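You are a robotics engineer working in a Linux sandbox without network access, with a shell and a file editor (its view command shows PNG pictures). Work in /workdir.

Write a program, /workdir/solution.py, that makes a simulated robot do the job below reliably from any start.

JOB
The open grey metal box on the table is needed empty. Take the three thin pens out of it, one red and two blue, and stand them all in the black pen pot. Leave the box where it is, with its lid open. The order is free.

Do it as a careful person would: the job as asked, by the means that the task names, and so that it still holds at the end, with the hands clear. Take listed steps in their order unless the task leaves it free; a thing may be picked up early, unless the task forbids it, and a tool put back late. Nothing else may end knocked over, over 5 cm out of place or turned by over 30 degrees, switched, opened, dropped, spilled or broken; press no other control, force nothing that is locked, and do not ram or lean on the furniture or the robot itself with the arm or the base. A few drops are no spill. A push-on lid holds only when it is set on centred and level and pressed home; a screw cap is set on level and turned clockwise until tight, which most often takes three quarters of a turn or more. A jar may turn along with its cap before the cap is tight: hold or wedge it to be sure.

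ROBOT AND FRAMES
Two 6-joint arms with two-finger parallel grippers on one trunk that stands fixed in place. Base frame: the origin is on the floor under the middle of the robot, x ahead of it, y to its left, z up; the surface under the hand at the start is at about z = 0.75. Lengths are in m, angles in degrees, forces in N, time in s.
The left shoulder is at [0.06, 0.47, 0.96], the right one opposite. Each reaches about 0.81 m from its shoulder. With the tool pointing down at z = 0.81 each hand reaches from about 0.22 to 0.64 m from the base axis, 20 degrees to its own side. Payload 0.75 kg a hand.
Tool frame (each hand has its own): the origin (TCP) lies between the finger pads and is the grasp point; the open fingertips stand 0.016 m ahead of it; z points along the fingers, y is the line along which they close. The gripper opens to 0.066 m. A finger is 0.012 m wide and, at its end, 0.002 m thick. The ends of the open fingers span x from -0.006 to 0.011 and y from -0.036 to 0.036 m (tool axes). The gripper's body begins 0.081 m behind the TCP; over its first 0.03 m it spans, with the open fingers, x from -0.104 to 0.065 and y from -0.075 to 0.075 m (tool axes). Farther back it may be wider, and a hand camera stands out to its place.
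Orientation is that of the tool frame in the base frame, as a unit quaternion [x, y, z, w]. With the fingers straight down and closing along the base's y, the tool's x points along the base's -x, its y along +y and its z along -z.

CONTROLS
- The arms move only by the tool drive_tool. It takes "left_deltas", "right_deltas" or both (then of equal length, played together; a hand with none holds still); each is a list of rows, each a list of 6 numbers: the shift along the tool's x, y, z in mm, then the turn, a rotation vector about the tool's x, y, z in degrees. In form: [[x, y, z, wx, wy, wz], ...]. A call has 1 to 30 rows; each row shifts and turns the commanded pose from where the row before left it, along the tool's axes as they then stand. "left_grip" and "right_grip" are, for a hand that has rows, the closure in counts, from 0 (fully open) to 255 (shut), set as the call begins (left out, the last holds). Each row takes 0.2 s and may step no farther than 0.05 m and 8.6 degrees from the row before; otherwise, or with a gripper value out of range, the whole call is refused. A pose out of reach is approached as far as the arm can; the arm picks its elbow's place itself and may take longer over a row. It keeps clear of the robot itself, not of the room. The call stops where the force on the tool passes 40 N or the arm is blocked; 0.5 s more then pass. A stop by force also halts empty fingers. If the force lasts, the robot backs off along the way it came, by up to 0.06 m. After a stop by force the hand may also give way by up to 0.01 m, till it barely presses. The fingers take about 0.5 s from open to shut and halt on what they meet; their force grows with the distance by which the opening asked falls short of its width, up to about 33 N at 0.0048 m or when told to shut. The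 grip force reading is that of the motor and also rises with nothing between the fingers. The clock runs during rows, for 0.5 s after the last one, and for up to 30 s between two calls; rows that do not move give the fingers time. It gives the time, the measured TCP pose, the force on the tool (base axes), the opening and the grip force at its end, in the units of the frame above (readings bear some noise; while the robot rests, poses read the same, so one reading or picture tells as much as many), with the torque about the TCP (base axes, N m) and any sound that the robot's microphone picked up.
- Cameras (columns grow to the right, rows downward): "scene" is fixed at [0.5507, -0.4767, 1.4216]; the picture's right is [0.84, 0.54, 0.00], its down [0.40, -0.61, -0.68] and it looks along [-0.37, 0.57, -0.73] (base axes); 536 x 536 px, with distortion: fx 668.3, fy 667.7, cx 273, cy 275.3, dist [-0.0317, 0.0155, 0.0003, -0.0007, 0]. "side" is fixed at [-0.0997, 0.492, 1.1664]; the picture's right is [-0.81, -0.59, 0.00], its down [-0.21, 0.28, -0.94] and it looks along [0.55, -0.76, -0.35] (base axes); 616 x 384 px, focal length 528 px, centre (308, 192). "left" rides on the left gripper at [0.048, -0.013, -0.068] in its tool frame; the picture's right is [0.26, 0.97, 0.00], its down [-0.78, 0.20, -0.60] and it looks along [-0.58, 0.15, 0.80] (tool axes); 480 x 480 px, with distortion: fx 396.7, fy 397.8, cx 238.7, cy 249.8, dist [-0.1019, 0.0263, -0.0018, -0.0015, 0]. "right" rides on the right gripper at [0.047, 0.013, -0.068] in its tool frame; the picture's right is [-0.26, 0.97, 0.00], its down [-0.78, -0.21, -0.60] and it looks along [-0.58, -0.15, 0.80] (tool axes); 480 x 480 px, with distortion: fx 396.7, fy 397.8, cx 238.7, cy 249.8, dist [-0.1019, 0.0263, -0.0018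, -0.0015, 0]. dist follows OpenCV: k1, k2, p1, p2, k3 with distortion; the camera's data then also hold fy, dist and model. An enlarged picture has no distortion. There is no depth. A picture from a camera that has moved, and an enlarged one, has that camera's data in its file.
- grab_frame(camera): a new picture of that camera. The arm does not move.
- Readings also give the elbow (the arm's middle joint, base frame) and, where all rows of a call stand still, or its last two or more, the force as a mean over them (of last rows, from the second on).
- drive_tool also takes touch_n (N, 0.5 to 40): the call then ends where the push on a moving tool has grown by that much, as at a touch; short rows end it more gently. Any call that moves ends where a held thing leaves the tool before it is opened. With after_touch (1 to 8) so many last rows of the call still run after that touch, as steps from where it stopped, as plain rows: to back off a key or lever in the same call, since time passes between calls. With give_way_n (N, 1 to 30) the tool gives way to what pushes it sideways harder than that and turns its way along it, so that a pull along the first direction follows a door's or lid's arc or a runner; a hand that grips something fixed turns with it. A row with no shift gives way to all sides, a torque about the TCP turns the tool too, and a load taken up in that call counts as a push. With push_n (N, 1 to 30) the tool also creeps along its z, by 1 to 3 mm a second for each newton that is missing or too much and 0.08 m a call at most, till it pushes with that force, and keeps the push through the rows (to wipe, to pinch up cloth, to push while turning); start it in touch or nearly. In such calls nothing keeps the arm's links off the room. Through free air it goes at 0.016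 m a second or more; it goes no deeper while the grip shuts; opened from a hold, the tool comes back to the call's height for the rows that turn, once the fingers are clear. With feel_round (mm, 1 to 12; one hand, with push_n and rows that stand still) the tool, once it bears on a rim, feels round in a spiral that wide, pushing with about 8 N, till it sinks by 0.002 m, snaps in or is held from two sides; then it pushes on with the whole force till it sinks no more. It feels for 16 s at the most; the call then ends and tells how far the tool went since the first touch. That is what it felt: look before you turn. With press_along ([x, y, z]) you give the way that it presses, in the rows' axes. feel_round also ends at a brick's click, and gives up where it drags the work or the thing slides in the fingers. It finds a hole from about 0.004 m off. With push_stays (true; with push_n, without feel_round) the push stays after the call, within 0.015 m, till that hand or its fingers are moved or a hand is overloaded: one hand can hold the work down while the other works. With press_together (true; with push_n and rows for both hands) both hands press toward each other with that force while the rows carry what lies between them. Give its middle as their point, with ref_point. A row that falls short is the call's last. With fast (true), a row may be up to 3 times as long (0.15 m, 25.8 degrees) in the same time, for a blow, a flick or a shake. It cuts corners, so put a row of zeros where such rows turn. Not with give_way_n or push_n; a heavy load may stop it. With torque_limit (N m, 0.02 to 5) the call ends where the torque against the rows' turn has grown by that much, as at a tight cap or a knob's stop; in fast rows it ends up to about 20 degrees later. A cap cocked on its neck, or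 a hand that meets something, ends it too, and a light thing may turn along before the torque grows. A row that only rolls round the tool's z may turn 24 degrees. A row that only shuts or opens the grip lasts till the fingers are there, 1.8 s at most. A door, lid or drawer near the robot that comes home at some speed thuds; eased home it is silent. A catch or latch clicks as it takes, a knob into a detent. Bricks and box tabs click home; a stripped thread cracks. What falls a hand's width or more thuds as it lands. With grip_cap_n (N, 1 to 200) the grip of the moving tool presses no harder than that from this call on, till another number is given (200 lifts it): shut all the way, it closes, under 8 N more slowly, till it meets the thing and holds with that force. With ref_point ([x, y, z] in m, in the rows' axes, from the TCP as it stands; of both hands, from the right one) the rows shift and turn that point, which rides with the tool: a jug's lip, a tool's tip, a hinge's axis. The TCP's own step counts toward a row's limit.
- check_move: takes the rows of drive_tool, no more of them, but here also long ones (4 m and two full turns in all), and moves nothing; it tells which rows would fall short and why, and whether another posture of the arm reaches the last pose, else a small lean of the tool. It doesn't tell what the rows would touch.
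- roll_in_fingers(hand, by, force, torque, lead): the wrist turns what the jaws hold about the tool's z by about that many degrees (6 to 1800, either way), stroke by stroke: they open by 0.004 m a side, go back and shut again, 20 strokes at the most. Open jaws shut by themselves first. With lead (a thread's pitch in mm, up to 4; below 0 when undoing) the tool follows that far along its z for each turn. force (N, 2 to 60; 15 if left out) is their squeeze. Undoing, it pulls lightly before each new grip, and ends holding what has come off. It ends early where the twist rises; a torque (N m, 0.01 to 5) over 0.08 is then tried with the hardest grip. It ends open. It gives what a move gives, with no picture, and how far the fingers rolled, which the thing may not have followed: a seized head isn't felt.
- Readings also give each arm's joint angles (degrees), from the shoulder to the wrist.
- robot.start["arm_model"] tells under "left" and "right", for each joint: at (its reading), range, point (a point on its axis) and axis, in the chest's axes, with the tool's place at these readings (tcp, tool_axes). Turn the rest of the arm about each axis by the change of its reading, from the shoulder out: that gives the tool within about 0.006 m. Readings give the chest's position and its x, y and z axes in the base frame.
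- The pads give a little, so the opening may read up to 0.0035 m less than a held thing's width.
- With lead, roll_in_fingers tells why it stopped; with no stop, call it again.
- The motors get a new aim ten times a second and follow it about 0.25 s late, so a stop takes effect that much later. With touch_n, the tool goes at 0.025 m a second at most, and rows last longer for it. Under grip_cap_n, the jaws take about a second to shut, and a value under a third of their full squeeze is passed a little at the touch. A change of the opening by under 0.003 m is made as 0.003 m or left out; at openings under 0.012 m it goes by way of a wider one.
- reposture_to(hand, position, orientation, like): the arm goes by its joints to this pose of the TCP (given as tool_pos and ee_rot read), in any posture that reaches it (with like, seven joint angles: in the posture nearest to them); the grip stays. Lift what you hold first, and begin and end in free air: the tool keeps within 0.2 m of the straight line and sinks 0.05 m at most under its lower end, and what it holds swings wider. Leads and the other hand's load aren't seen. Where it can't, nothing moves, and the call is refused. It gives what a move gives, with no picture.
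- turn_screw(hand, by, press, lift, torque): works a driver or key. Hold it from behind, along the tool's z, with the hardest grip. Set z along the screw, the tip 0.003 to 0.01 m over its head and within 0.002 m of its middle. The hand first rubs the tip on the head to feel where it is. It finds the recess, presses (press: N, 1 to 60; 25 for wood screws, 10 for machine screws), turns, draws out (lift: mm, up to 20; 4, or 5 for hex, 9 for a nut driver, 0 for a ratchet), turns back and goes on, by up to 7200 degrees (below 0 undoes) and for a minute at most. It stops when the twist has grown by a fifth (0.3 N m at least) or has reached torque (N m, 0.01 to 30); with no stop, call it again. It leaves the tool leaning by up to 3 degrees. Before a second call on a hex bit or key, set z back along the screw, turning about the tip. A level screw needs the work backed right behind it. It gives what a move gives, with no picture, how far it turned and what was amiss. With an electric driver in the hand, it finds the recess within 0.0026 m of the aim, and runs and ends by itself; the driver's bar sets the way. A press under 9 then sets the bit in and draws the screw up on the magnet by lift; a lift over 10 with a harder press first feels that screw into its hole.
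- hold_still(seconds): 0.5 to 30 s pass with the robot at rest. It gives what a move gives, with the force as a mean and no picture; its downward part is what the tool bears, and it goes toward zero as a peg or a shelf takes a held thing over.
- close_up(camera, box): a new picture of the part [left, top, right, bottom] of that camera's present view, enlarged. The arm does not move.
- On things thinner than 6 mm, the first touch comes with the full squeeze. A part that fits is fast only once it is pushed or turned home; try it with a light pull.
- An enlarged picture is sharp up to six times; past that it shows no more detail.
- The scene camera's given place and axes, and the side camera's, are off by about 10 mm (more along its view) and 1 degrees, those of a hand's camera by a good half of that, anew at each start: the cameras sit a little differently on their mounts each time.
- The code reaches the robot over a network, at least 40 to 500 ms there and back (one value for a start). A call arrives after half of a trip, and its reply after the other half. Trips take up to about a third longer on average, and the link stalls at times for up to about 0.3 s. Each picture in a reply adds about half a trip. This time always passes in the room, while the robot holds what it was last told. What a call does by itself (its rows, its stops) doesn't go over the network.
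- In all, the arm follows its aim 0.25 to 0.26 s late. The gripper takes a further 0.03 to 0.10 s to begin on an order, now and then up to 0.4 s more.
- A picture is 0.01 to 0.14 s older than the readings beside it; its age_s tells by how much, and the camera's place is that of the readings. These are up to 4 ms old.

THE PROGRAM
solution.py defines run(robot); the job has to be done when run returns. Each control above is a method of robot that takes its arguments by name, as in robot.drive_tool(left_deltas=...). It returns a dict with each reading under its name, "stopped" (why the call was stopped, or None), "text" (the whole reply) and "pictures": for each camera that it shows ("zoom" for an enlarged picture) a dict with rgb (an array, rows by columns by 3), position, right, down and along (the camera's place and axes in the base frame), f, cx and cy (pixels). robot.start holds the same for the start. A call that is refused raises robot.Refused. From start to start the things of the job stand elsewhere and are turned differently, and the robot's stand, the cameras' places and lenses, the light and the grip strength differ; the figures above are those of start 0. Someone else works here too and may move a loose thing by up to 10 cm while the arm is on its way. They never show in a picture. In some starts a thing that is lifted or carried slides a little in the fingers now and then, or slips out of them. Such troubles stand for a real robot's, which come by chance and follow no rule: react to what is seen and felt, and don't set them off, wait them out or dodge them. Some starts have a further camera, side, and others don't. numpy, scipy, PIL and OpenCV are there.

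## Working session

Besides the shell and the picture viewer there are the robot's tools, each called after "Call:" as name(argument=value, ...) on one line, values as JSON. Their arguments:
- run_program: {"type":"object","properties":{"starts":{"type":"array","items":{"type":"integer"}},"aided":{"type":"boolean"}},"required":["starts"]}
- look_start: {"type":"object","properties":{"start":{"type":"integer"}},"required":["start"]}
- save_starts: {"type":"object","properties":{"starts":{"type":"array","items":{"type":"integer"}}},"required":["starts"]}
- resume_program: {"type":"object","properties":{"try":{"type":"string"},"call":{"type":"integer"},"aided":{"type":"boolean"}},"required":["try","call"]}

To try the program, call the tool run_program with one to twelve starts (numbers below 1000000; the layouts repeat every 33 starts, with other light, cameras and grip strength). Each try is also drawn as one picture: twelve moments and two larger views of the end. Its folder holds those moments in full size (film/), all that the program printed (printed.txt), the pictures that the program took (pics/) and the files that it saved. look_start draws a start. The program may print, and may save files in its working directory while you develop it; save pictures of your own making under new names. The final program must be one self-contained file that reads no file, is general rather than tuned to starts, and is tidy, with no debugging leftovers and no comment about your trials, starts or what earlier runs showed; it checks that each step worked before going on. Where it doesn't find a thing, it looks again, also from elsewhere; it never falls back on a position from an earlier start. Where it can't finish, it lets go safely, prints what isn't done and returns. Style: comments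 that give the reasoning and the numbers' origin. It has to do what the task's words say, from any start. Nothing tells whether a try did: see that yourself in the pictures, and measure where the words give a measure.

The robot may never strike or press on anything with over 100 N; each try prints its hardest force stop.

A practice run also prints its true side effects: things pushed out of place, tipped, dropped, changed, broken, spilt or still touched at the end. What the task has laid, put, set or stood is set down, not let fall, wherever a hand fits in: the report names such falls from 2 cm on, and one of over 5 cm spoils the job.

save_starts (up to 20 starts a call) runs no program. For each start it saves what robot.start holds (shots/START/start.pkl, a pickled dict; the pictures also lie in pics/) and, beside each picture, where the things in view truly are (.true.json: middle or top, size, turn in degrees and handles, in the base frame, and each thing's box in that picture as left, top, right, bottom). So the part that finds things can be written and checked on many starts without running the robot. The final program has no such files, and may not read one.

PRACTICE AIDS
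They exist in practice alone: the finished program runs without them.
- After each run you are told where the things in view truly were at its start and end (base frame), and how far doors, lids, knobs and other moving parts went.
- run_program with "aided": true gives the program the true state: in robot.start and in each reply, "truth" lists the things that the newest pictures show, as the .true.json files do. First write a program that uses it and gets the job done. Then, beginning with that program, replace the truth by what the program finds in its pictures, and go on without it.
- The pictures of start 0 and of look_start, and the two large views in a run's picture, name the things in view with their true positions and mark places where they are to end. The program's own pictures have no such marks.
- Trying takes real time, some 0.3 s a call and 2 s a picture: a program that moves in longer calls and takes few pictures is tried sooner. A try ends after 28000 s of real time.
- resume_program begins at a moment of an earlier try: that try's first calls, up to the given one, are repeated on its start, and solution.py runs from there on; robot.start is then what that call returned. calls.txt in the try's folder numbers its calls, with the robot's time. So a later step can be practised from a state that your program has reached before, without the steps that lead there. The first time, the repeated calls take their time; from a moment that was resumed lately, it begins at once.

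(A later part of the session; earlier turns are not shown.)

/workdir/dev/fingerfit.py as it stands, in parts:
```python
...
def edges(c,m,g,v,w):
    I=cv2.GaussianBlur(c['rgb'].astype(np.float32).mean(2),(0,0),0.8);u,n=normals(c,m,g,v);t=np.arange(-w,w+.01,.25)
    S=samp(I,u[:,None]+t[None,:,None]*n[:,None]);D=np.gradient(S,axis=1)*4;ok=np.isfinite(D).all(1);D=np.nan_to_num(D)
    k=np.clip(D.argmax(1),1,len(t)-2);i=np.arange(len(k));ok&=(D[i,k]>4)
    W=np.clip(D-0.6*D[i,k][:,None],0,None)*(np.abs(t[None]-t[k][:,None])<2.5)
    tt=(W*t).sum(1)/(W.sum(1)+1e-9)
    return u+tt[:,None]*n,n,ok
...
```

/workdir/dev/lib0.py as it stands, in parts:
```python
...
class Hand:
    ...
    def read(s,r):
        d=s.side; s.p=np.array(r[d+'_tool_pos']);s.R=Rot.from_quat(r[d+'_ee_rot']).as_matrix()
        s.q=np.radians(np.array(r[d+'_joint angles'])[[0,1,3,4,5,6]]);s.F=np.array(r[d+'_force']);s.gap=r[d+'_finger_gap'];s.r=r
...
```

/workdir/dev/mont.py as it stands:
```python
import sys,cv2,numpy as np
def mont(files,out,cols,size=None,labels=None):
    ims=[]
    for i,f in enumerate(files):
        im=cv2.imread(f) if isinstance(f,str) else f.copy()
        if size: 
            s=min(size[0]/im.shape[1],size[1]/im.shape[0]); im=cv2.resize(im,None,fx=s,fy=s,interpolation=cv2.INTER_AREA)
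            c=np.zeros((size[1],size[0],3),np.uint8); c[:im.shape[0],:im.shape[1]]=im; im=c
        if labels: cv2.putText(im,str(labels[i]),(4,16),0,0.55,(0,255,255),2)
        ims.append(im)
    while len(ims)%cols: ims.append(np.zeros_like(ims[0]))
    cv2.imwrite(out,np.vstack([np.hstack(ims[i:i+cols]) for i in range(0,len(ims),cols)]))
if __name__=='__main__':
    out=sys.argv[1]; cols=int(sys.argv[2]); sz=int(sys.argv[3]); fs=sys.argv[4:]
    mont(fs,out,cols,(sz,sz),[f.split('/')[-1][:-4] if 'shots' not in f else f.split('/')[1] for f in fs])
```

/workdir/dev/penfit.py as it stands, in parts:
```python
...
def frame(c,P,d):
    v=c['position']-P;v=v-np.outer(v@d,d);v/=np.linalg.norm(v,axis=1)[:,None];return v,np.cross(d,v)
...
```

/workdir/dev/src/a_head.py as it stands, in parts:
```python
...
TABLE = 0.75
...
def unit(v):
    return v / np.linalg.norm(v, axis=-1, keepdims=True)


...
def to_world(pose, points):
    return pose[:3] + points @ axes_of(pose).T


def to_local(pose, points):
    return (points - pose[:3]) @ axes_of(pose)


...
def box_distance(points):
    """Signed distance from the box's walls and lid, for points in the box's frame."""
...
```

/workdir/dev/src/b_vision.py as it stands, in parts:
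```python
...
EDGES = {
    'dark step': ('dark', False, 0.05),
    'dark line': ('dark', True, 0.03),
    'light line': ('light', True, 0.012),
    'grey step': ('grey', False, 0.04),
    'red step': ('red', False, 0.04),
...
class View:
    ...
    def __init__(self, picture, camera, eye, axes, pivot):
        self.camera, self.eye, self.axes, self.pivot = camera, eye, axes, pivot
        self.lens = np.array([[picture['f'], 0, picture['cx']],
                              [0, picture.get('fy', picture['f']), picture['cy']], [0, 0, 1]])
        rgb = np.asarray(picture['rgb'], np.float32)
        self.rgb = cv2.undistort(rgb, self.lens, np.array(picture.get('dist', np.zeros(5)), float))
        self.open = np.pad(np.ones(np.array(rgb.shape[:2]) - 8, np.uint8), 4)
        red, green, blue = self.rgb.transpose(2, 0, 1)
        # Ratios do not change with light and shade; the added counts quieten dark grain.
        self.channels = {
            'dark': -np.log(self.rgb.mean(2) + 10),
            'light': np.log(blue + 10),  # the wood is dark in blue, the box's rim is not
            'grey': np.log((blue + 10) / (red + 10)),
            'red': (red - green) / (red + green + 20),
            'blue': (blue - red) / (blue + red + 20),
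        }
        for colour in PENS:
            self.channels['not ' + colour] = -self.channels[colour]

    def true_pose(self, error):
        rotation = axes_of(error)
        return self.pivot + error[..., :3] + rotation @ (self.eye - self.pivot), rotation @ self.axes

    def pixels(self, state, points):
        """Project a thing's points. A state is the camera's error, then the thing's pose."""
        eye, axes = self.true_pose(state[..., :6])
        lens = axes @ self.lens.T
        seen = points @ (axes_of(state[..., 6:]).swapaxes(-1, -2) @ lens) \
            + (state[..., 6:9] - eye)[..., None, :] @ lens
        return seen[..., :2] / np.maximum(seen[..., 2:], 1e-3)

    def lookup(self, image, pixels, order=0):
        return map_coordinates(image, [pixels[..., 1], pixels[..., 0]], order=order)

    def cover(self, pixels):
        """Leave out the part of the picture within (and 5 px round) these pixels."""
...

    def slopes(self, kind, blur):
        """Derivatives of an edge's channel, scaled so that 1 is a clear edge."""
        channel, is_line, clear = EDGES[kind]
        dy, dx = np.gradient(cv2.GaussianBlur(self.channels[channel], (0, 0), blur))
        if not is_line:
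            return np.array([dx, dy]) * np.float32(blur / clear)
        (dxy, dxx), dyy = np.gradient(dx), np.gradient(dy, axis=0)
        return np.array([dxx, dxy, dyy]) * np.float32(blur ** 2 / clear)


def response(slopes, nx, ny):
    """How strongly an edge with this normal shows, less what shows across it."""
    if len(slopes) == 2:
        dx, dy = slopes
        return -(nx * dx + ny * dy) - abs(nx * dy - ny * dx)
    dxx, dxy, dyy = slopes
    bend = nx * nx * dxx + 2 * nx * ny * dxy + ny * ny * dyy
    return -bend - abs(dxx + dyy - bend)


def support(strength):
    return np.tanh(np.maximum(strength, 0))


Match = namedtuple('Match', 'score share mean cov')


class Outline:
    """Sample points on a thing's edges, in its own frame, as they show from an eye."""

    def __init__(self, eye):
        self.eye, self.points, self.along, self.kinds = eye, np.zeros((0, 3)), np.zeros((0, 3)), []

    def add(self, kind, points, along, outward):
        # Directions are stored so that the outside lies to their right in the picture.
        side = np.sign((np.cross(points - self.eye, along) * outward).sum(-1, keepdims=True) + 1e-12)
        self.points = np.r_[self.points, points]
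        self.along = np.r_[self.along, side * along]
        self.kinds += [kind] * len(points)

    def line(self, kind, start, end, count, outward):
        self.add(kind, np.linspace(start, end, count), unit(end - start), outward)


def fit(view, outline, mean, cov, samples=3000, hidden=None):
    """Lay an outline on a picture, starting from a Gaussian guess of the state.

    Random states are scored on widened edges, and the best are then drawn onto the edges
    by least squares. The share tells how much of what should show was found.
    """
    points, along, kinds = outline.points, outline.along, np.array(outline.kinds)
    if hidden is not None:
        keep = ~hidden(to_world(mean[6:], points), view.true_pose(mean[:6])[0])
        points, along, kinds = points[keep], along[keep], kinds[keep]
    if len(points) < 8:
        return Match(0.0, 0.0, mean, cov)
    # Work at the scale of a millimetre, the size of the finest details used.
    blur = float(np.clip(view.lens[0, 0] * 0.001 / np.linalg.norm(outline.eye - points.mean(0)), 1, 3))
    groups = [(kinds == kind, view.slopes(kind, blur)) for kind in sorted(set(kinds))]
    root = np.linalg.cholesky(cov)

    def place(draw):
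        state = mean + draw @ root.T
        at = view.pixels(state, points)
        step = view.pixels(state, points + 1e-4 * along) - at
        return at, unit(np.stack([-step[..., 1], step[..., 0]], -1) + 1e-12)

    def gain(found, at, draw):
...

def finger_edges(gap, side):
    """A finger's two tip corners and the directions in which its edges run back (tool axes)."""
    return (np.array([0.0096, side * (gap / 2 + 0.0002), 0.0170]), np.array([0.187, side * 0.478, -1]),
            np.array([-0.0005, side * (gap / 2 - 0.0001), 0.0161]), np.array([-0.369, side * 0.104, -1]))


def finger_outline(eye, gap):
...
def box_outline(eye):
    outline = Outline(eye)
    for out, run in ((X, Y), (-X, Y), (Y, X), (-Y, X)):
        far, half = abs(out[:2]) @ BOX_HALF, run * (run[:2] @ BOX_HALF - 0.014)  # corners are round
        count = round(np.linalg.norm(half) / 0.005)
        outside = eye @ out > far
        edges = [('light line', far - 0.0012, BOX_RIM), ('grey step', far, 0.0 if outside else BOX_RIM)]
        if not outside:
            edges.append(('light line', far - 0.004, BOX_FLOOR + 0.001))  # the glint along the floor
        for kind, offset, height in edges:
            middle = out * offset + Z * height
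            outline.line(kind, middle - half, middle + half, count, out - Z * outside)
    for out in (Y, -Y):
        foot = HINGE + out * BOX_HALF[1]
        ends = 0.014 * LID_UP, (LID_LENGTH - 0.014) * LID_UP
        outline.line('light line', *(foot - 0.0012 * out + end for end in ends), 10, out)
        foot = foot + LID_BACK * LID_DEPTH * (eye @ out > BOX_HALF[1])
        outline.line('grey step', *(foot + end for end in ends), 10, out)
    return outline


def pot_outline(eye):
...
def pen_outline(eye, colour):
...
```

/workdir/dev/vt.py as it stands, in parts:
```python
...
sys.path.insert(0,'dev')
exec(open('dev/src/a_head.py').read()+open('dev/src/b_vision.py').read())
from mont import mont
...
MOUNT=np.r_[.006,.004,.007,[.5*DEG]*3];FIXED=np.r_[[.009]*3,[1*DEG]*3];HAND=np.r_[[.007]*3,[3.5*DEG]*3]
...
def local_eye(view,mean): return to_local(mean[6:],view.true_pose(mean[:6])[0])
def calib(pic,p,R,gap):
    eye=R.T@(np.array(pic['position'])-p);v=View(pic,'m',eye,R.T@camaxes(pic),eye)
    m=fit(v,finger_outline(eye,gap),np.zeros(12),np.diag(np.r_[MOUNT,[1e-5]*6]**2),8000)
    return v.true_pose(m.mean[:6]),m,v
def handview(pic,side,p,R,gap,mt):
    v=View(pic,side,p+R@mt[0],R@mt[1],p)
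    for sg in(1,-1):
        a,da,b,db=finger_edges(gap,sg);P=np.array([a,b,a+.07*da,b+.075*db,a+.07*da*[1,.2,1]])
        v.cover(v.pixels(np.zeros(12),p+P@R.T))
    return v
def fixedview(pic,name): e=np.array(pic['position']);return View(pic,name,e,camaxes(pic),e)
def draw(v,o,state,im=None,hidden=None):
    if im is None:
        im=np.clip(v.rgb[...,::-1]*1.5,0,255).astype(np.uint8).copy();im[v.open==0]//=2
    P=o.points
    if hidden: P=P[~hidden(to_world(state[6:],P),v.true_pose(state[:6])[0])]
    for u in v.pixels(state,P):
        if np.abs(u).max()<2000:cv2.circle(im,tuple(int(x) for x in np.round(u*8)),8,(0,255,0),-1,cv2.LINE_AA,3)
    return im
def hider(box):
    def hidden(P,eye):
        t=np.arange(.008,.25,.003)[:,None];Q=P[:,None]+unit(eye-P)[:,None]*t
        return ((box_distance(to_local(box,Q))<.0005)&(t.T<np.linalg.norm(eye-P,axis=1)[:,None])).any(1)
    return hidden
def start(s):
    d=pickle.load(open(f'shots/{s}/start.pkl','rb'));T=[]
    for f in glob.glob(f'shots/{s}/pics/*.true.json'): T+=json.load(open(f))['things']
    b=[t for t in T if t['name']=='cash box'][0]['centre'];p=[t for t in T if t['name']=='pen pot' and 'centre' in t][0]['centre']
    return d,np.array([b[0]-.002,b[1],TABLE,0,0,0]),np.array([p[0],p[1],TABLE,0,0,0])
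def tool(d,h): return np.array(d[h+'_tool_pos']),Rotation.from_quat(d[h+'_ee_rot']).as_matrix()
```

View /workdir/pics/m.png

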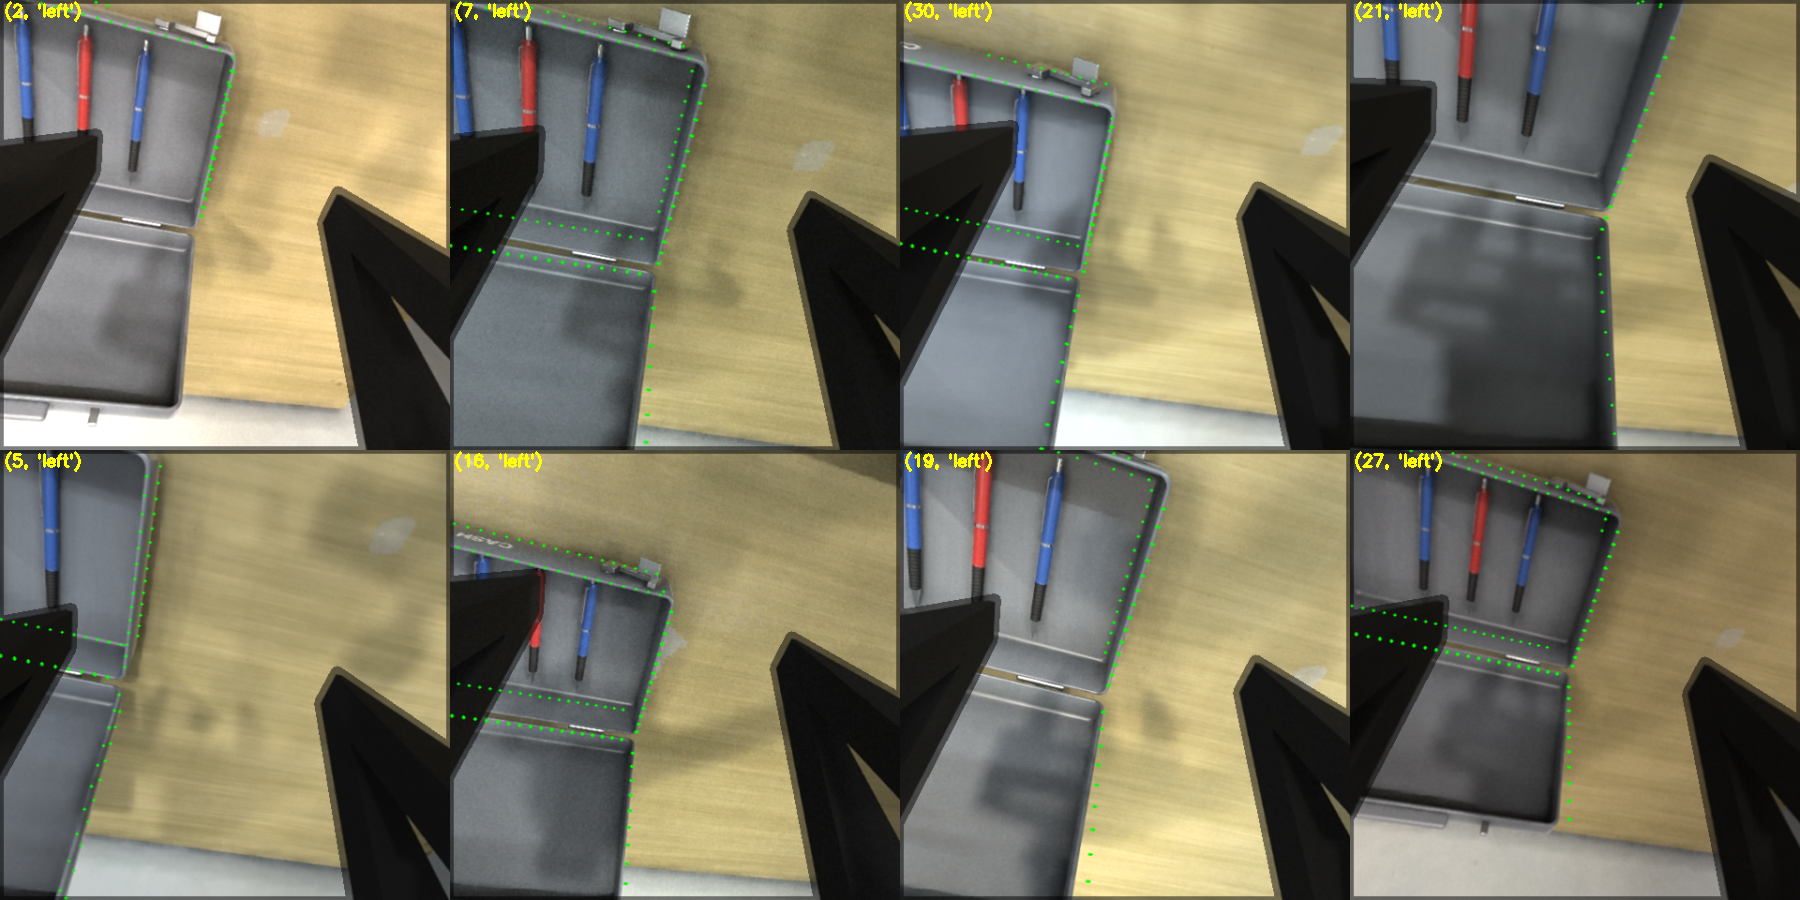

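```bash
cd /workdir && cat > dev/t4.py <<'E'
exec(open('dev/vt.py').read())
MT=pickle.load(open('dev/mt.pkl','rb'))
d,b,p=start(21);v=handview(d['pictures']['left'],'left',*tool(d,'left'),.066,MT[21,'left'])
st=np.r_[np.zeros(6),b];o=box_outline(local_eye(v,st));print(o.eye,len(o.points))
h=hider(b)(to_world(b,o.points),v.eye);print(h.astype(int));print(v.pixels(st,o.points)[::8].T)
E
python dev/t4.py
```

```text
[-0.1  0.   0.3] 256
[0 0 0 0 0 0 0 0 0 0 0 0 0 0 0 0 0 0 0 0 0 0 0 0 0 0 0 0 0 0 0 0 0 0 0 0 0 0 0 0 0 0 0 0 0 0 0 0 0 0 0 0 0 0 0 0 0 0 0 0 0 0 0 0 0 0 0 0 0 0 0 0 0 0 0 0 0 0 0 0 0 0 0 0 0 0 0 0 0 0 0 0 0 0 0 0 0 0 0
 0 0 0 0 0 0 0 0 0 0 0 0 0 0 0 0 0 0 0 0 0 0 0 0 0 0 0 0 0 0 0 0 0 0 0 0 0 0 0 0 0 0 0 0 0 0 0 0 0 0 0 0 0 0 0 0 0 0 0 0 0 0 0 0 0 0 0 0 0 0 0 0 0 0 0 0 0 0 0 0 0 0 0 0 0 0 0 0 0 0 0 0 0 0 0 0 0 0 0
 0 0 0 0 0 0 0 0 0 0 0 0 0 0 0 0 0 0 0 0 0 0 0 0 0 0 0 0 0 0 0 0 0 0 0 0 0 0 0 0 0 0 0 0 0 0 0 0 0 0 0 0 0 0 0 0 0 0]
[[ -65.6   69.7  191.7  -30.2  101.2  220.    32.8  144.9  247.4   24.9  215.6 -140.5   75.5  259.7  -22.1  142.6  287.7  338.7  289.2  326.2  346.2  297.6 -149.6 -104.  -138.7  -97.8  -62.3  277.8
   279.8  281.1 -171.2 -134.5]
 [ 164.9  194.1  220.5  174.1  202.5  228.1  147.9  173.8  197.5 -150.6  -84.3 -212.1 -136.7  -72.4 -153.2  -96.8  -47.1   88.   212.7  124.4   -5.7  129.3 -108.2   88.3  -50.3  124.2   -3.9  256.4
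   447.5  387.5  258.4  214. ]]
```

```bash
cd /workdir && cat >> dev/vt.py <<'E'
def logviews(path,tag='box'):
    log=pickle.load(open(path,'rb'));st=log[0]['r'];T=st['truth']
    b=[t for t in T if t['name']=='cash box'][0]['centre'];p=[t for t in T if t['name']=='pen pot' and 'centre' in t][0]['centre']
    b=np.array([b[0]-.002,b[1],TABLE,0,0,0]);p=np.array([p[0],p[1],TABLE,0,0,0]);mt={}
    for h in('left','right'):
        g=[l for l in log if l['kind']=='pic' and l['tag']=='gap' and l['side']==h and .02<l['gap']<.05]
        mt[h]=calib(g[0]['pic'],g[0]['p'],g[0]['R'],g[0]['gap'])[0] if g else calib(st['pictures'][h],*tool(st,h),.066)[0]
    return b,p,[(l,mt[l['side']]) for l in log if l['kind']=='pic' and l['cam']==l['side'] and tag in(None,l['tag'])]
def pens3(eye):
    O=Outline(eye)
    for y,c in((-.05,'blue'),(0,'red'),(.05,'blue')):
        off=np.array([0,y,.009]);o=pen_outline(eye-off,c);P=o.points+off
        k=~hider(np.zeros(6))(P,eye)
        O.points=np.r_[O.points,P[k]];O.along=np.r_[O.along,o.along[k]];O.kinds+=[a for a,b in zip(o.kinds,k) if b]
    return O
E
cat > dev/t4.py <<'E'
exec(open('dev/vt.py').read())
ims=[]
for s,ks in((4,(0,1)),(25,(0,7)),(28,(8,13))):
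    b,p,L=logviews(f'runs/007_start{s}/log.pkl')
    for k in ks:
        l,mt=L[k];v=handview(l['pic'],l['side'],l['p'],l['R'],l['gap'],mt)
        mean=np.r_[np.zeros(6),b];cov=np.diag(np.r_[HAND,[1e-5]*6]**2)
        m=fit(v,pens3(local_eye(v,mean)),mean,cov);e=local_eye(v,m.mean)
        print(s,k,'%.1f %.2f'%m[:2],m.mean[:6]*np.r_[[1e3]*3,[57.3]*3],np.sqrt(np.diag(m.cov))[:6]*np.r_[[1e3]*3,[57.3]*3])
        ims.append(draw(v,box_outline(e),m.mean,draw(v,pens3(e),m.mean)))
mont(ims,'pics/m.png',3,(600,600))
E
python dev/t4.py
```

```text
4 0 50.0 0.92 [-12.   -5.3  -3.4  -2.   -2.3   0.1] [1.3 1.7 1.3 0.4 0.4 0.2]
4 1 55.5 0.94 [-9.4 -5.1 -1.4 -2.2 -1.6  0.1] [0.9 1.  0.9 0.3 0.4 0.2]
25 0 51.7 0.91 [-12.5  -6.4  -3.8  -1.3  -2.8  -1.1] [1.4 1.5 1.3 0.3 0.4 0.2]
25 7 50.3 0.89 [-9.4 -6.8  2.  -1.1 -2.  -0.4] [2.  1.9 1.1 0.5 0.5 0.2]
28 8 60.8 0.98 [-11.2 -12.3   1.5  -1.1  -3.8  -1.5] [1.1 1.  1.  0.3 0.4 0.2]
28 13 54.7 0.99 [-4.8  3.5  3.5 -1.5 -5.3  2.8] [0.8 1.1 0.8 0.3 0.4 0.2]
```

View /workdir/pics/m.png

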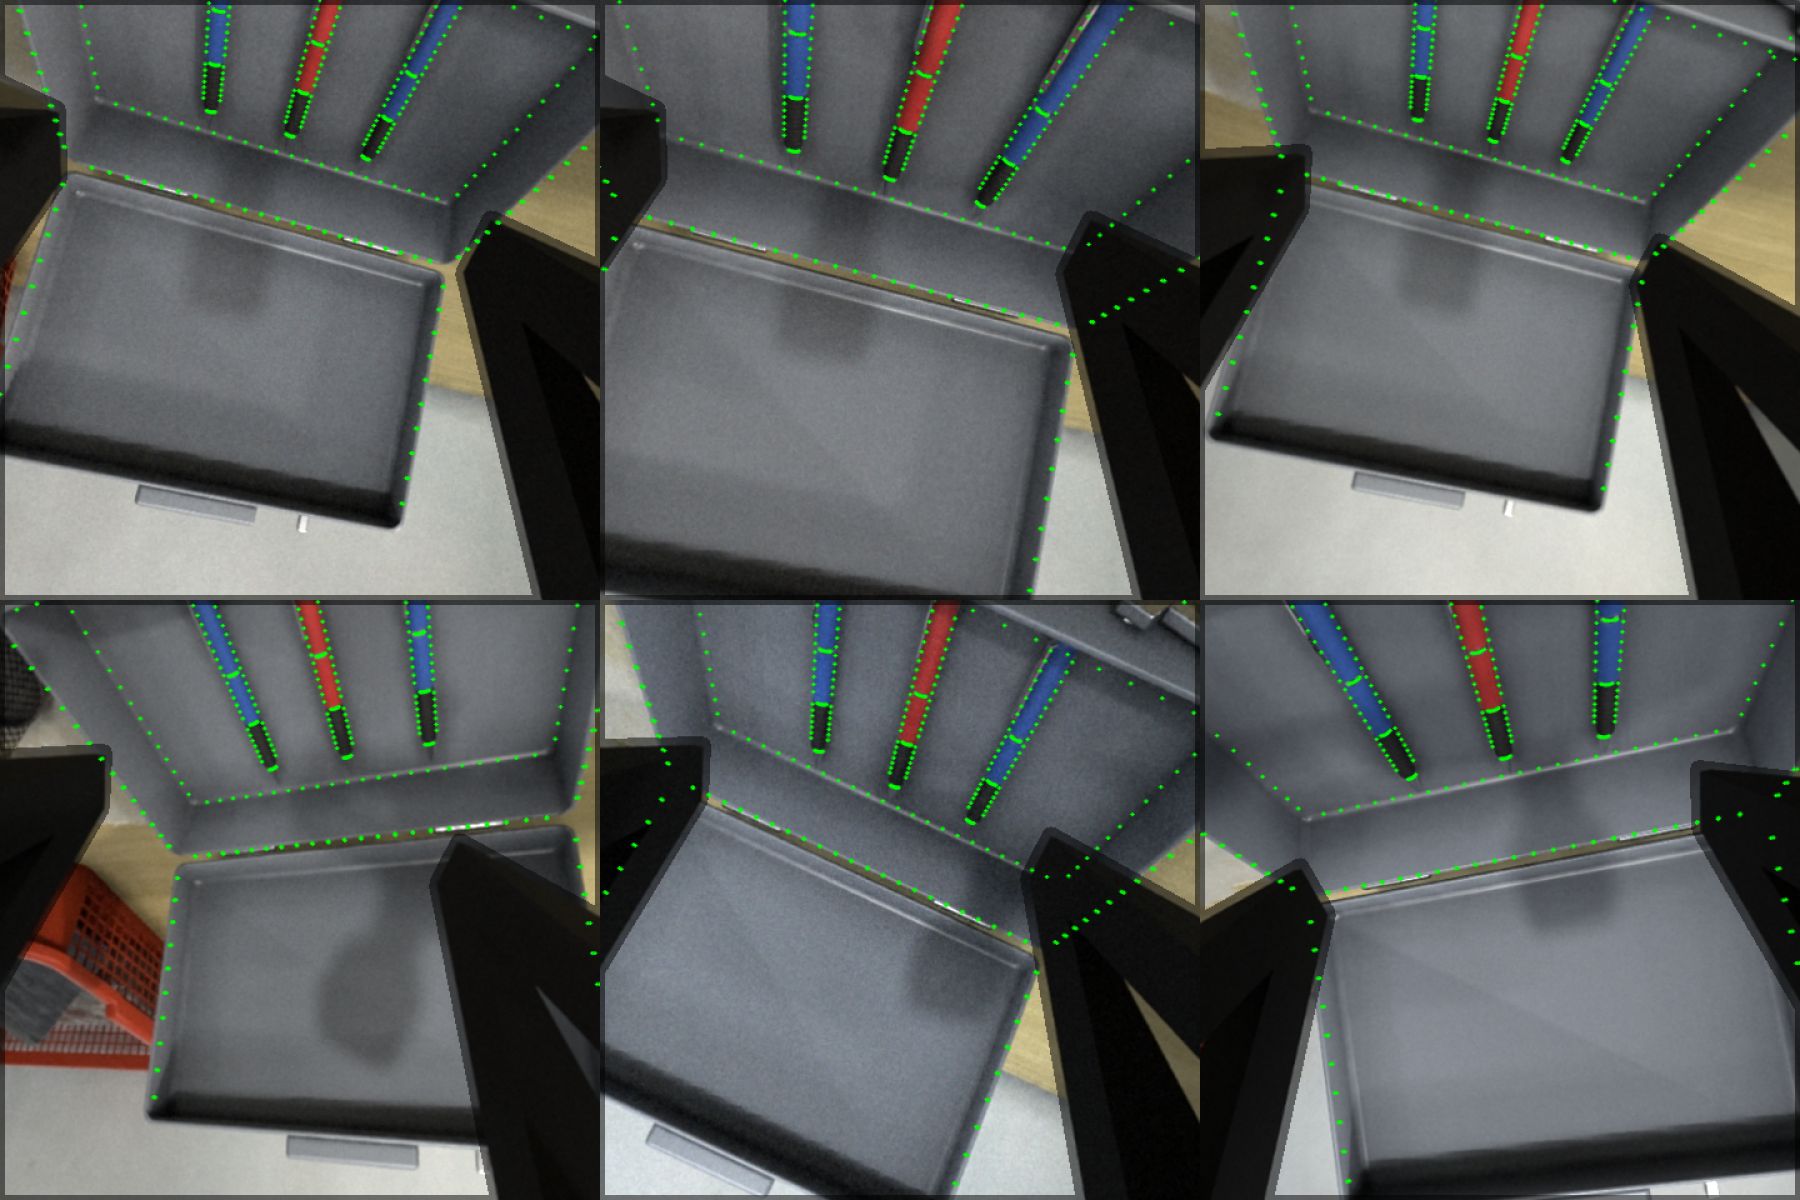

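```bash
cd /workdir && python - <<'E'
s=open('dev/src/b_vision.py').read()
a=s.index("Match = namedtuple");b=s.index("def finger_edges")
s=s[:a]+'''class Outline:
    """Sample points on a thing's edges, in its own frame, as they show from an eye."""

    def __init__(self, eye):
        self.eye, self.kinds = eye, np.zeros(0, str)
        self.points, self.along = np.zeros((0, 3)), np.zeros((0, 3))

    def add(self, kind, points, along, outward):
        # Directions are stored so that the outside lies to their right in the picture.
        side = np.sign((np.cross(points - self.eye, along) * outward).sum(-1, keepdims=True) + 1e-12)
        self.points = np.r_[self.points, points]
        self.along = np.r_[self.along, side * along]
        self.kinds = np.r_[self.kinds, [kind] * len(points)]

    def line(self, kind, start, end, count, outward):
        self.add(kind, np.linspace(start, end, count), unit(end - start), outward)

    def without(self, hidden):
        self.points, self.along, self.kinds = self.points[~hidden], self.along[~hidden], self.kinds[~hidden]
        return self


# The share tells how much of what should show was found; the score also grows with its amount.
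Match = namedtuple('Match', 'score share mean cov')


class Matcher:
    """Lays a thing's outline on a view, starting from a Gaussian guess of the state.

    States are handled as draws: departures from the guess in units of its spread.
    """

    def __init__(self, view, shape, mean, cov):
        self.view, self.shape, self.mean, self.root = view, shape, mean, np.linalg.cholesky(cov)
        self.trace(np.zeros(12))
        # Work at the scale of a millimetre, the size of the finest details used.
        pixel = np.linalg.norm(self.outline.eye) / view.lens[0, 0]
        self.blur = float(np.clip(round(0.002 / pixel) / 2, 1, 3))

    def best(self, samples):
        """Score random states on widened edges, then draw the best ones onto the edges."""
        draws = [np.zeros(12)]
        if len(self.outline.points):
            draws += list(self.search(samples)[:20:4])
        return max(map(self.refine, draws), key=lambda match: match.score)

    def trace(self, draw):
        state = self.mean + self.root @ draw
        self.outline = self.shape(to_local(state[6:], self.view.true_pose(state[:6])[0]), state[6:])

    def pixels(self, draws, ahead=0.0):
        return self.view.pixels(self.mean + draws @ self.root.T,
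                                self.outline.points + ahead * self.outline.along)

    def place(self, draws):
        at = self.pixels(draws)
        step = self.pixels(draws, 1e-4) - at
        return at, unit(np.stack([-step[..., 1], step[..., 0]], -1) + 1e-12)

    def motion(self, draw):
        return (self.pixels(draw + 1e-3 * np.eye(12)) - self.pixels(draw)) / 1e-3

    def score(self, found, at, draws):
        # Neighbouring points are far from independent, so each counts for half only.
        return 0.5 * ((found - 0.3) * lookup(self.view.open, at)).sum(-1) - 0.5 * (draws ** 2).sum(-1)

    def search(self, samples):
        kinds, blur = self.outline.kinds, self.blur
        # Only those directions of the state are searched that shift the outline visibly.
        motion = self.motion(np.zeros(12)).reshape(12, -1)
        variance, directions = np.linalg.eigh(motion @ motion.T / len(kinds))
        spread = np.sqrt(np.maximum(variance, 1e-9))
        random, draws = np.random.default_rng(0), np.zeros((1, 12))
        for count, scatter, width in ((samples, np.inf, 4.0), (2000, 4, 2.4), (1000, 2, 1.2)):
            size = np.minimum(1.4, scatter * blur / spread) * (spread > blur)
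            draws = np.resize(draws[:40], (count, 12)) + (random.normal(size=(count, 12)) * size) @ directions.T
            at, normal = self.place(draws)
            heading = np.round(np.arctan2(normal[..., 1], normal[..., 0]) * 8 / np.pi) % 16
            found = np.zeros(heading.shape)
            for kind in set(kinds):
                chosen = kinds == kind
                found[:, chosen] = map_coordinates(
                    self.view.nearby(kind, blur, width * blur),
                    [heading[:, chosen], at[:, chosen, 1] / 2, at[:, chosen, 0] / 2], order=0)
            draws = draws[np.argsort(-self.score(found, at, draws))]
        return draws

    def measure(self, draw, reach):
        """For each point: its pixel and normal, how far off its edge lies, and how clear that is."""
        at, normal = self.place(draw)
        offsets = np.linspace(-reach, reach, 25)
        probes = at[:, None] + offsets[:, None] * normal[:, None]
        strength = np.zeros(probes.shape[:2])
        for kind in set(self.outline.kinds):
            chosen = self.outline.kinds == kind
            slopes = [lookup(layer, probes[chosen], 1) for layer in self.view.slopes(kind, self.blur)]
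            strength[chosen] = response(slopes, normal[chosen, :1], normal[chosen, 1:])
        peaks = (strength > np.roll(strength, 1, 1)) & (strength >= np.roll(strength, -1, 1))
        peaks[:, [0, -1]] = False
        merit = peaks * lookup(self.view.open, probes) * support(strength / 2) * np.exp(-(offsets / reach) ** 2)
        best = merit.argmax(1)
        return at, normal, offsets[best], support(strength[np.arange(len(at)), best]) * merit.any(1)

    def refine(self, draw):
        self.trace(draw)
        for reach in np.array([5, 4, 3, 2, 1.5]) * self.blur:
            _, normal, offset, found = self.measure(draw, reach)
            jacobian = (self.motion(draw) * normal).sum(-1).T
            step = np.zeros(12)
            for _ in range(4):  # Cauchy weights keep stray edges from pulling the fit
                weight = found ** 2 / (self.blur ** 2 + 3 * (offset - jacobian @ step) ** 2)
                information = jacobian.T @ (weight[:, None] * jacobian) + np.eye(12)
                step = np.linalg.solve(information, jacobian.T @ (weight * offset) - draw)
            draw = draw + step
        at, _, _, found = self.measure(draw, 1.2 * self.blur)
        return Match(self.score(found, at, draw), found.sum() / max(lookup(self.view.open, at).sum(), 1),
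                     self.mean + self.root @ draw, self.root @ np.linalg.solve(information, self.root.T))


def behind_box(points, eye):
    """Which points the box hides from the eye, both given in the box's frame."""
    steps = np.arange(0.008, 0.25, 0.003)
    rays = points[:, None] + unit(eye - points)[:, None] * steps[:, None]
    return ((box_distance(rays) < 0.0005) & (steps < np.linalg.norm(eye - points, axis=1)[:, None])).any(1)


'''+s[b:]
s=s.replace('''    def lookup(self, image, pixels, order=0):
        return map_coordinates(image, [pixels[..., 1], pixels[..., 0]], order=order)

''','')
a=s.index("    def slopes(self");b=s.index("def response")
s=s[:a]+'''    def slopes(self, kind, blur):
        """Derivatives of an edge's channel, scaled so that 1 is a clear edge."""
        if (kind, blur) not in self.cache:
            channel, is_line, clear = EDGES[kind]
            dy, dx = np.gradient(cv2.GaussianBlur(self.channels[channel], (0, 0), blur) / clear)
            (dxy, dxx), dyy = np.gradient(dx), np.gradient(dy, axis=0)
            self.cache[kind, blur] = np.array([dxx, dxy, dyy]) * blur ** 2 if is_line else np.array([dx, dy]) * blur
        return self.cache[kind, blur]

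    def nearby(self, kind, blur, reach):
        """The clearest edge within reach of each second pixel, for 16 headings."""
        if (kind, blur, 0) not in self.cache:
            layers = (support(response(self.slopes(kind, blur), np.cos(angle), np.sin(angle))) * self.open
                      for angle in np.arange(16, dtype=np.float32) * np.float32(np.pi / 8))
            self.cache[kind, blur, 0] = [cv2.dilate(layer, np.ones((2, 2)))[::2, ::2].copy() for layer in layers]
        size = 2 * round(reach / 2) + 1
        return np.array([cv2.dilate(layer, np.ones((size, size))) for layer in self.cache[kind, blur, 0]])


def lookup(image, pixels, order=0):
    return map_coordinates(image, [pixels[..., 1], pixels[..., 0]], order=order)


'''+s[b:]
s=s.replace("        red, green, blue = self.rgb.transpose(2, 0, 1)\n","        self.cache = {}\n        red, green, blue = self.rgb.transpose(2, 0, 1)\n")
s=s.replace("""        outline.line('grey step', *(foot + end for end in ends), 10, out)
    return outline
""","""        outline.line('grey step', *(foot + end for end in ends), 10, out)
    return outline.without(behind_box(outline.points, eye))
""")
open('dev/src/b_vision.py','w').write(s)
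s=open('dev/vt.py').read()
s=s.replace("m=fit(v,finger_outline(eye,gap),np.zeros(12),np.diag(np.r_[MOUNT,[1e-5]*6]**2),8000)","m=Matcher(v,lambda e,_:finger_outline(e,gap),np.zeros(12),np.diag(np.r_[MOUNT,[1e-5]*6]**2)).best(8000)")
s=s[:s.index('def pens3')]+'''def join(eye,parts):
    O=Outline(eye)
    for o,off in parts:
        O.points=np.r_[O.points,o.points+off];O.along=np.r_[O.along,o.along];O.kinds=np.r_[O.kinds,o.kinds]
    return O
def pens3(eye,_=None):
    O=join(eye,[(pen_outline(eye-[0,y,.009],c),np.array([0,y,.009])) for y,c in((-.05,'blue'),(0,'red'),(.05,'blue'))])
    return O.without(behind_box(O.points,eye))
U=np.r_[[1e3]*3,[57.3]*3]
'''
open('dev/vt.py','w').write(s)
E
cat > dev/t5.py <<'E'
exec(open('dev/vt.py').read())
# camera poses from all things at their true places; then mean offset of every edge group
MT=pickle.load(open('dev/mt.pkl','rb'));items=[]
for s in(4,25,28,37):
    b,p,L=logviews(f'runs/007_start{s}/log.pkl')
    for l,mt in L: items.append((lambda l=l,mt=mt:handview(l['pic'],l['side'],l['p'],l['R'],l['gap'],mt),b,p,HAND))
for s in range(40):
    d,b,p=start(s)
    items.append((lambda d=d:fixedview(d['pictures']['scene'],'scene'),b,p,FIXED))
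    for c in('left','right'):
        if (s,c)!=(4,'left'):items.append((lambda d=d,c=c,s=s:handview(d['pictures'][c],c,*tool(d,c),.066,MT[s,c]),b,p,HAND))
D=[]
for mk,b,p,sig in items:
    v=mk();off=(p-b)[:3];lab=[]
    def shape(eye,_):
        P=pens3(eye);B=box_outline(eye);T=pot_outline(eye-off);T.without(behind_box(T.points+off,eye))
        lab[:]=['pen']*len(P.points)+['box']*len(B.points)+['pot']*len(T.points)
        return join(eye,[(P,0),(B,0),(T,off)])
    M=Matcher(v,shape,np.r_[np.zeros(6),b],np.diag(np.r_[sig,[1e-5]*6]**2));m=M.best(2000)
    if m.share<.5 or m.score<25: continue
    dr=np.linalg.solve(M.root,m.mean-M.mean);M.trace(dr);at,n,o,f=M.measure(dr,4*M.blur)
    J=(M.motion(dr)*n).sum(-1).T[:,:6];P=M.outline.points
    G=np.stack([((v.pixels(m.mean,P+1e-5*e)-at)*n).sum(1)/1e-5 for e in np.eye(3)],1)
    D.append(dict(J=J,G=G,o=o,f=f,P=P,kinds=M.outline.kinds,lab=np.array(lab),dr=dr[:6],blur=M.blur,off=off,eye=M.outline.eye,cam=v.camera,open=lookup(v.open,at)))
pickle.dump(D,open('dev/shape.pkl','wb'));print(len(D),len(items))
E
cat > dev/t6.py <<'E'
import pickle,numpy as np,collections
D=pickle.load(open('dev/shape.pkl','rb'));names={};rows=[];stat=collections.defaultdict(list)
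for k,d in enumerate(D):
    for i in np.where(d['open']>0)[0]:
        P=d['P'][i];kind=d['kinds'][i];lab=d['lab'][i];G=d['G'][i];cols=[]
        if lab=='box':
            if P[2]>.06: g=f'lid {kind}';cols=[(g+' y',G[1]*np.sign(P[1])),('lid x',G[0]),('lid x/z',G[0]*(P[2]-.14)/.1)]
            else:
                side='side' if abs(P[1])>.115 else 'far' if P[0]>0 else 'near';lev='top' if P[2]>.03 else 'low';g=f'{side} {lev} {kind}'
                cols=[(g+' out',G[1]*np.sign(P[1]) if side=='side' else G[0]*np.sign(P[0])),(f'{lev} {kind} z',G[2])]
        elif lab=='pot':
            Q=P-d['off'];r=np.r_[Q[:2],0]/np.hypot(*Q[:2]);g='pot '+('rim' if Q[2]>.05 else 'foot far' if Q[2]>.001 else 'foot near')
            cols=[(g+' r',G@r),(g+' z',G[2])]
        else:
            y=P[1]-.05*round(P[1]/.05);mark={-.0137:'ring',.018:'barrel end',.053:'grip end'}.get(round(P[0],4))
            g='pen '+(mark or ('grip' if kind=='dark step' else 'barrel'))
            cols=[(g,G[0])] if mark else [(g+' r',(G[1]*y+G[2]*(P[2]-.009))/.005)]
        stat[g].append(d['f'][i])
        if d['f'][i]>.3: rows.append((k,i,[(names.setdefault(n,len(names)),c) for n,c in cols]))
import scipy.sparse as sp
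n=len(names);A=sp.lil_matrix((len(rows),n+6*len(D)));y=np.zeros(len(rows));bl=y.copy();f=y.copy()
for r,(k,i,cols) in enumerate(rows):
    A[r,n+6*k:n+6*k+6]=D[k]['J'][i];y[r]=D[k]['o'][i];bl[r]=D[k]['blur'];f[r]=D[k]['f'][i]
    for c,v in cols:A[r,c]=v*1e-3
A=A.tocsr();x=np.zeros(A.shape[1]);x0=np.r_[np.zeros(n),np.concatenate([d['dr'] for d in D])];pr=np.r_[[1/9]*n,[1]*6*len(D)]
for _ in range(25):
    w=f**2/(bl**2*.5+3*(y-A@x)**2);H=(A.T@sp.diags(w)@A).toarray()+np.diag(pr);x=np.linalg.solve(H,A.T@(w*y)-pr*x0)
sd=np.sqrt(np.diag(np.linalg.inv(H)))
for a,c in sorted(names.items()):print(f'{a:32s}{x[c]:6.2f} +-{sd[c]:.2f}')
print({g:round(np.mean(v),2) for g,v in sorted(stat.items())});print(np.median(np.abs(y-A@x)))
E=(x+x0)[n:].reshape(-1,6);k=np.array([d['cam']=='scene' for d in D]);print(E[k].mean(0).round(2),E[k].std(0).round(2),E[~k].mean(0).round(2),E[~k].std(0).round(2))
E
time python dev/t5.py && python dev/t6.py
```

```text
155 186
far low grey step out            -1.59 +-0.38
far low light line out           -3.99 +-0.13
far top grey step out            -1.69 +-0.11
far top light line out           -2.40 +-0.09
lid grey step y                  -1.66 +-0.06
lid light line y                 -0.68 +-0.05
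lid x                            -1.60 +-0.10
lid x/z                          -0.28 +-0.12
low grey step z                   5.46 +-0.27
low light line z                  2.81 +-0.09
near low grey step out           -0.80 +-0.14
near low light line out          -6.08 +-0.10
near top grey step out           -1.68 +-0.09
near top light line out          -0.67 +-0.07
pen barrel end                    1.85 +-0.07
pen barrel r                      0.06 +-0.01
pen grip end                     -1.04 +-0.08
pen grip r                       -0.14 +-0.01
pen ring                          1.68 +-0.07
pot foot far r                    1.63 +-0.07
pot foot far z                    3.59 +-0.17
pot foot near r                   2.06 +-0.09
pot foot near z                   1.00 +-0.18
pot rim r                         0.37 +-0.03
pot rim z                        -1.30 +-0.09
side low grey step out           -1.08 +-0.16
side low light line out          -3.20 +-0.08
side top grey step out           -1.15 +-0.04
side top light line out          -1.08 +-0.03
top grey step z                   0.52 +-0.06
top light line z                  0.39 +-0.04
{'far low grey step': np.float64(0.33), 'far low light line': np.float64(0.96), 'far top grey step': np.float64(0.88), 'far top light line': np.float64(0.99), 'lid grey step': np.float64(0.75), 'lid light line': np.float64(0.91), 'near low grey step': np.float64(0.55), 'near low light line': np.float64(0.86), 'near top grey step': np.float64(0.87), 'near top light line': np.float64(0.87), 'pen barrel': np.float64(0.94), 'pen barrel end': np.float64(0.95), 'pen grip': np.float64(0.98), 'pen grip end': np.float64(0.98), 'pen ring': np.float64(0.86), 'pot foot far': np.float64(0.82), 'pot foot near': np.float64(0.97), 'pot rim': np.float64(0.95),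 'side low grey step': np.float64(0.4), 'side low light line': np.float64(0.73), 'side top grey step': np.float64(0.93), 'side top light line': np.float64(0.99)}
0.3246005931268731
[-0.34  0.07 -0.28 -0.15 -0.02  0.02] [0.83 0.7  0.98 0.5  0.56 0.49] [-0.19 -0.38  0.3  -0.19 -0.3   0.01] [0.4  0.74 0.3  0.41 0.47 0.6 ]
real	2m10.831s
user	2m6.415s
sys	0m2.826s
```

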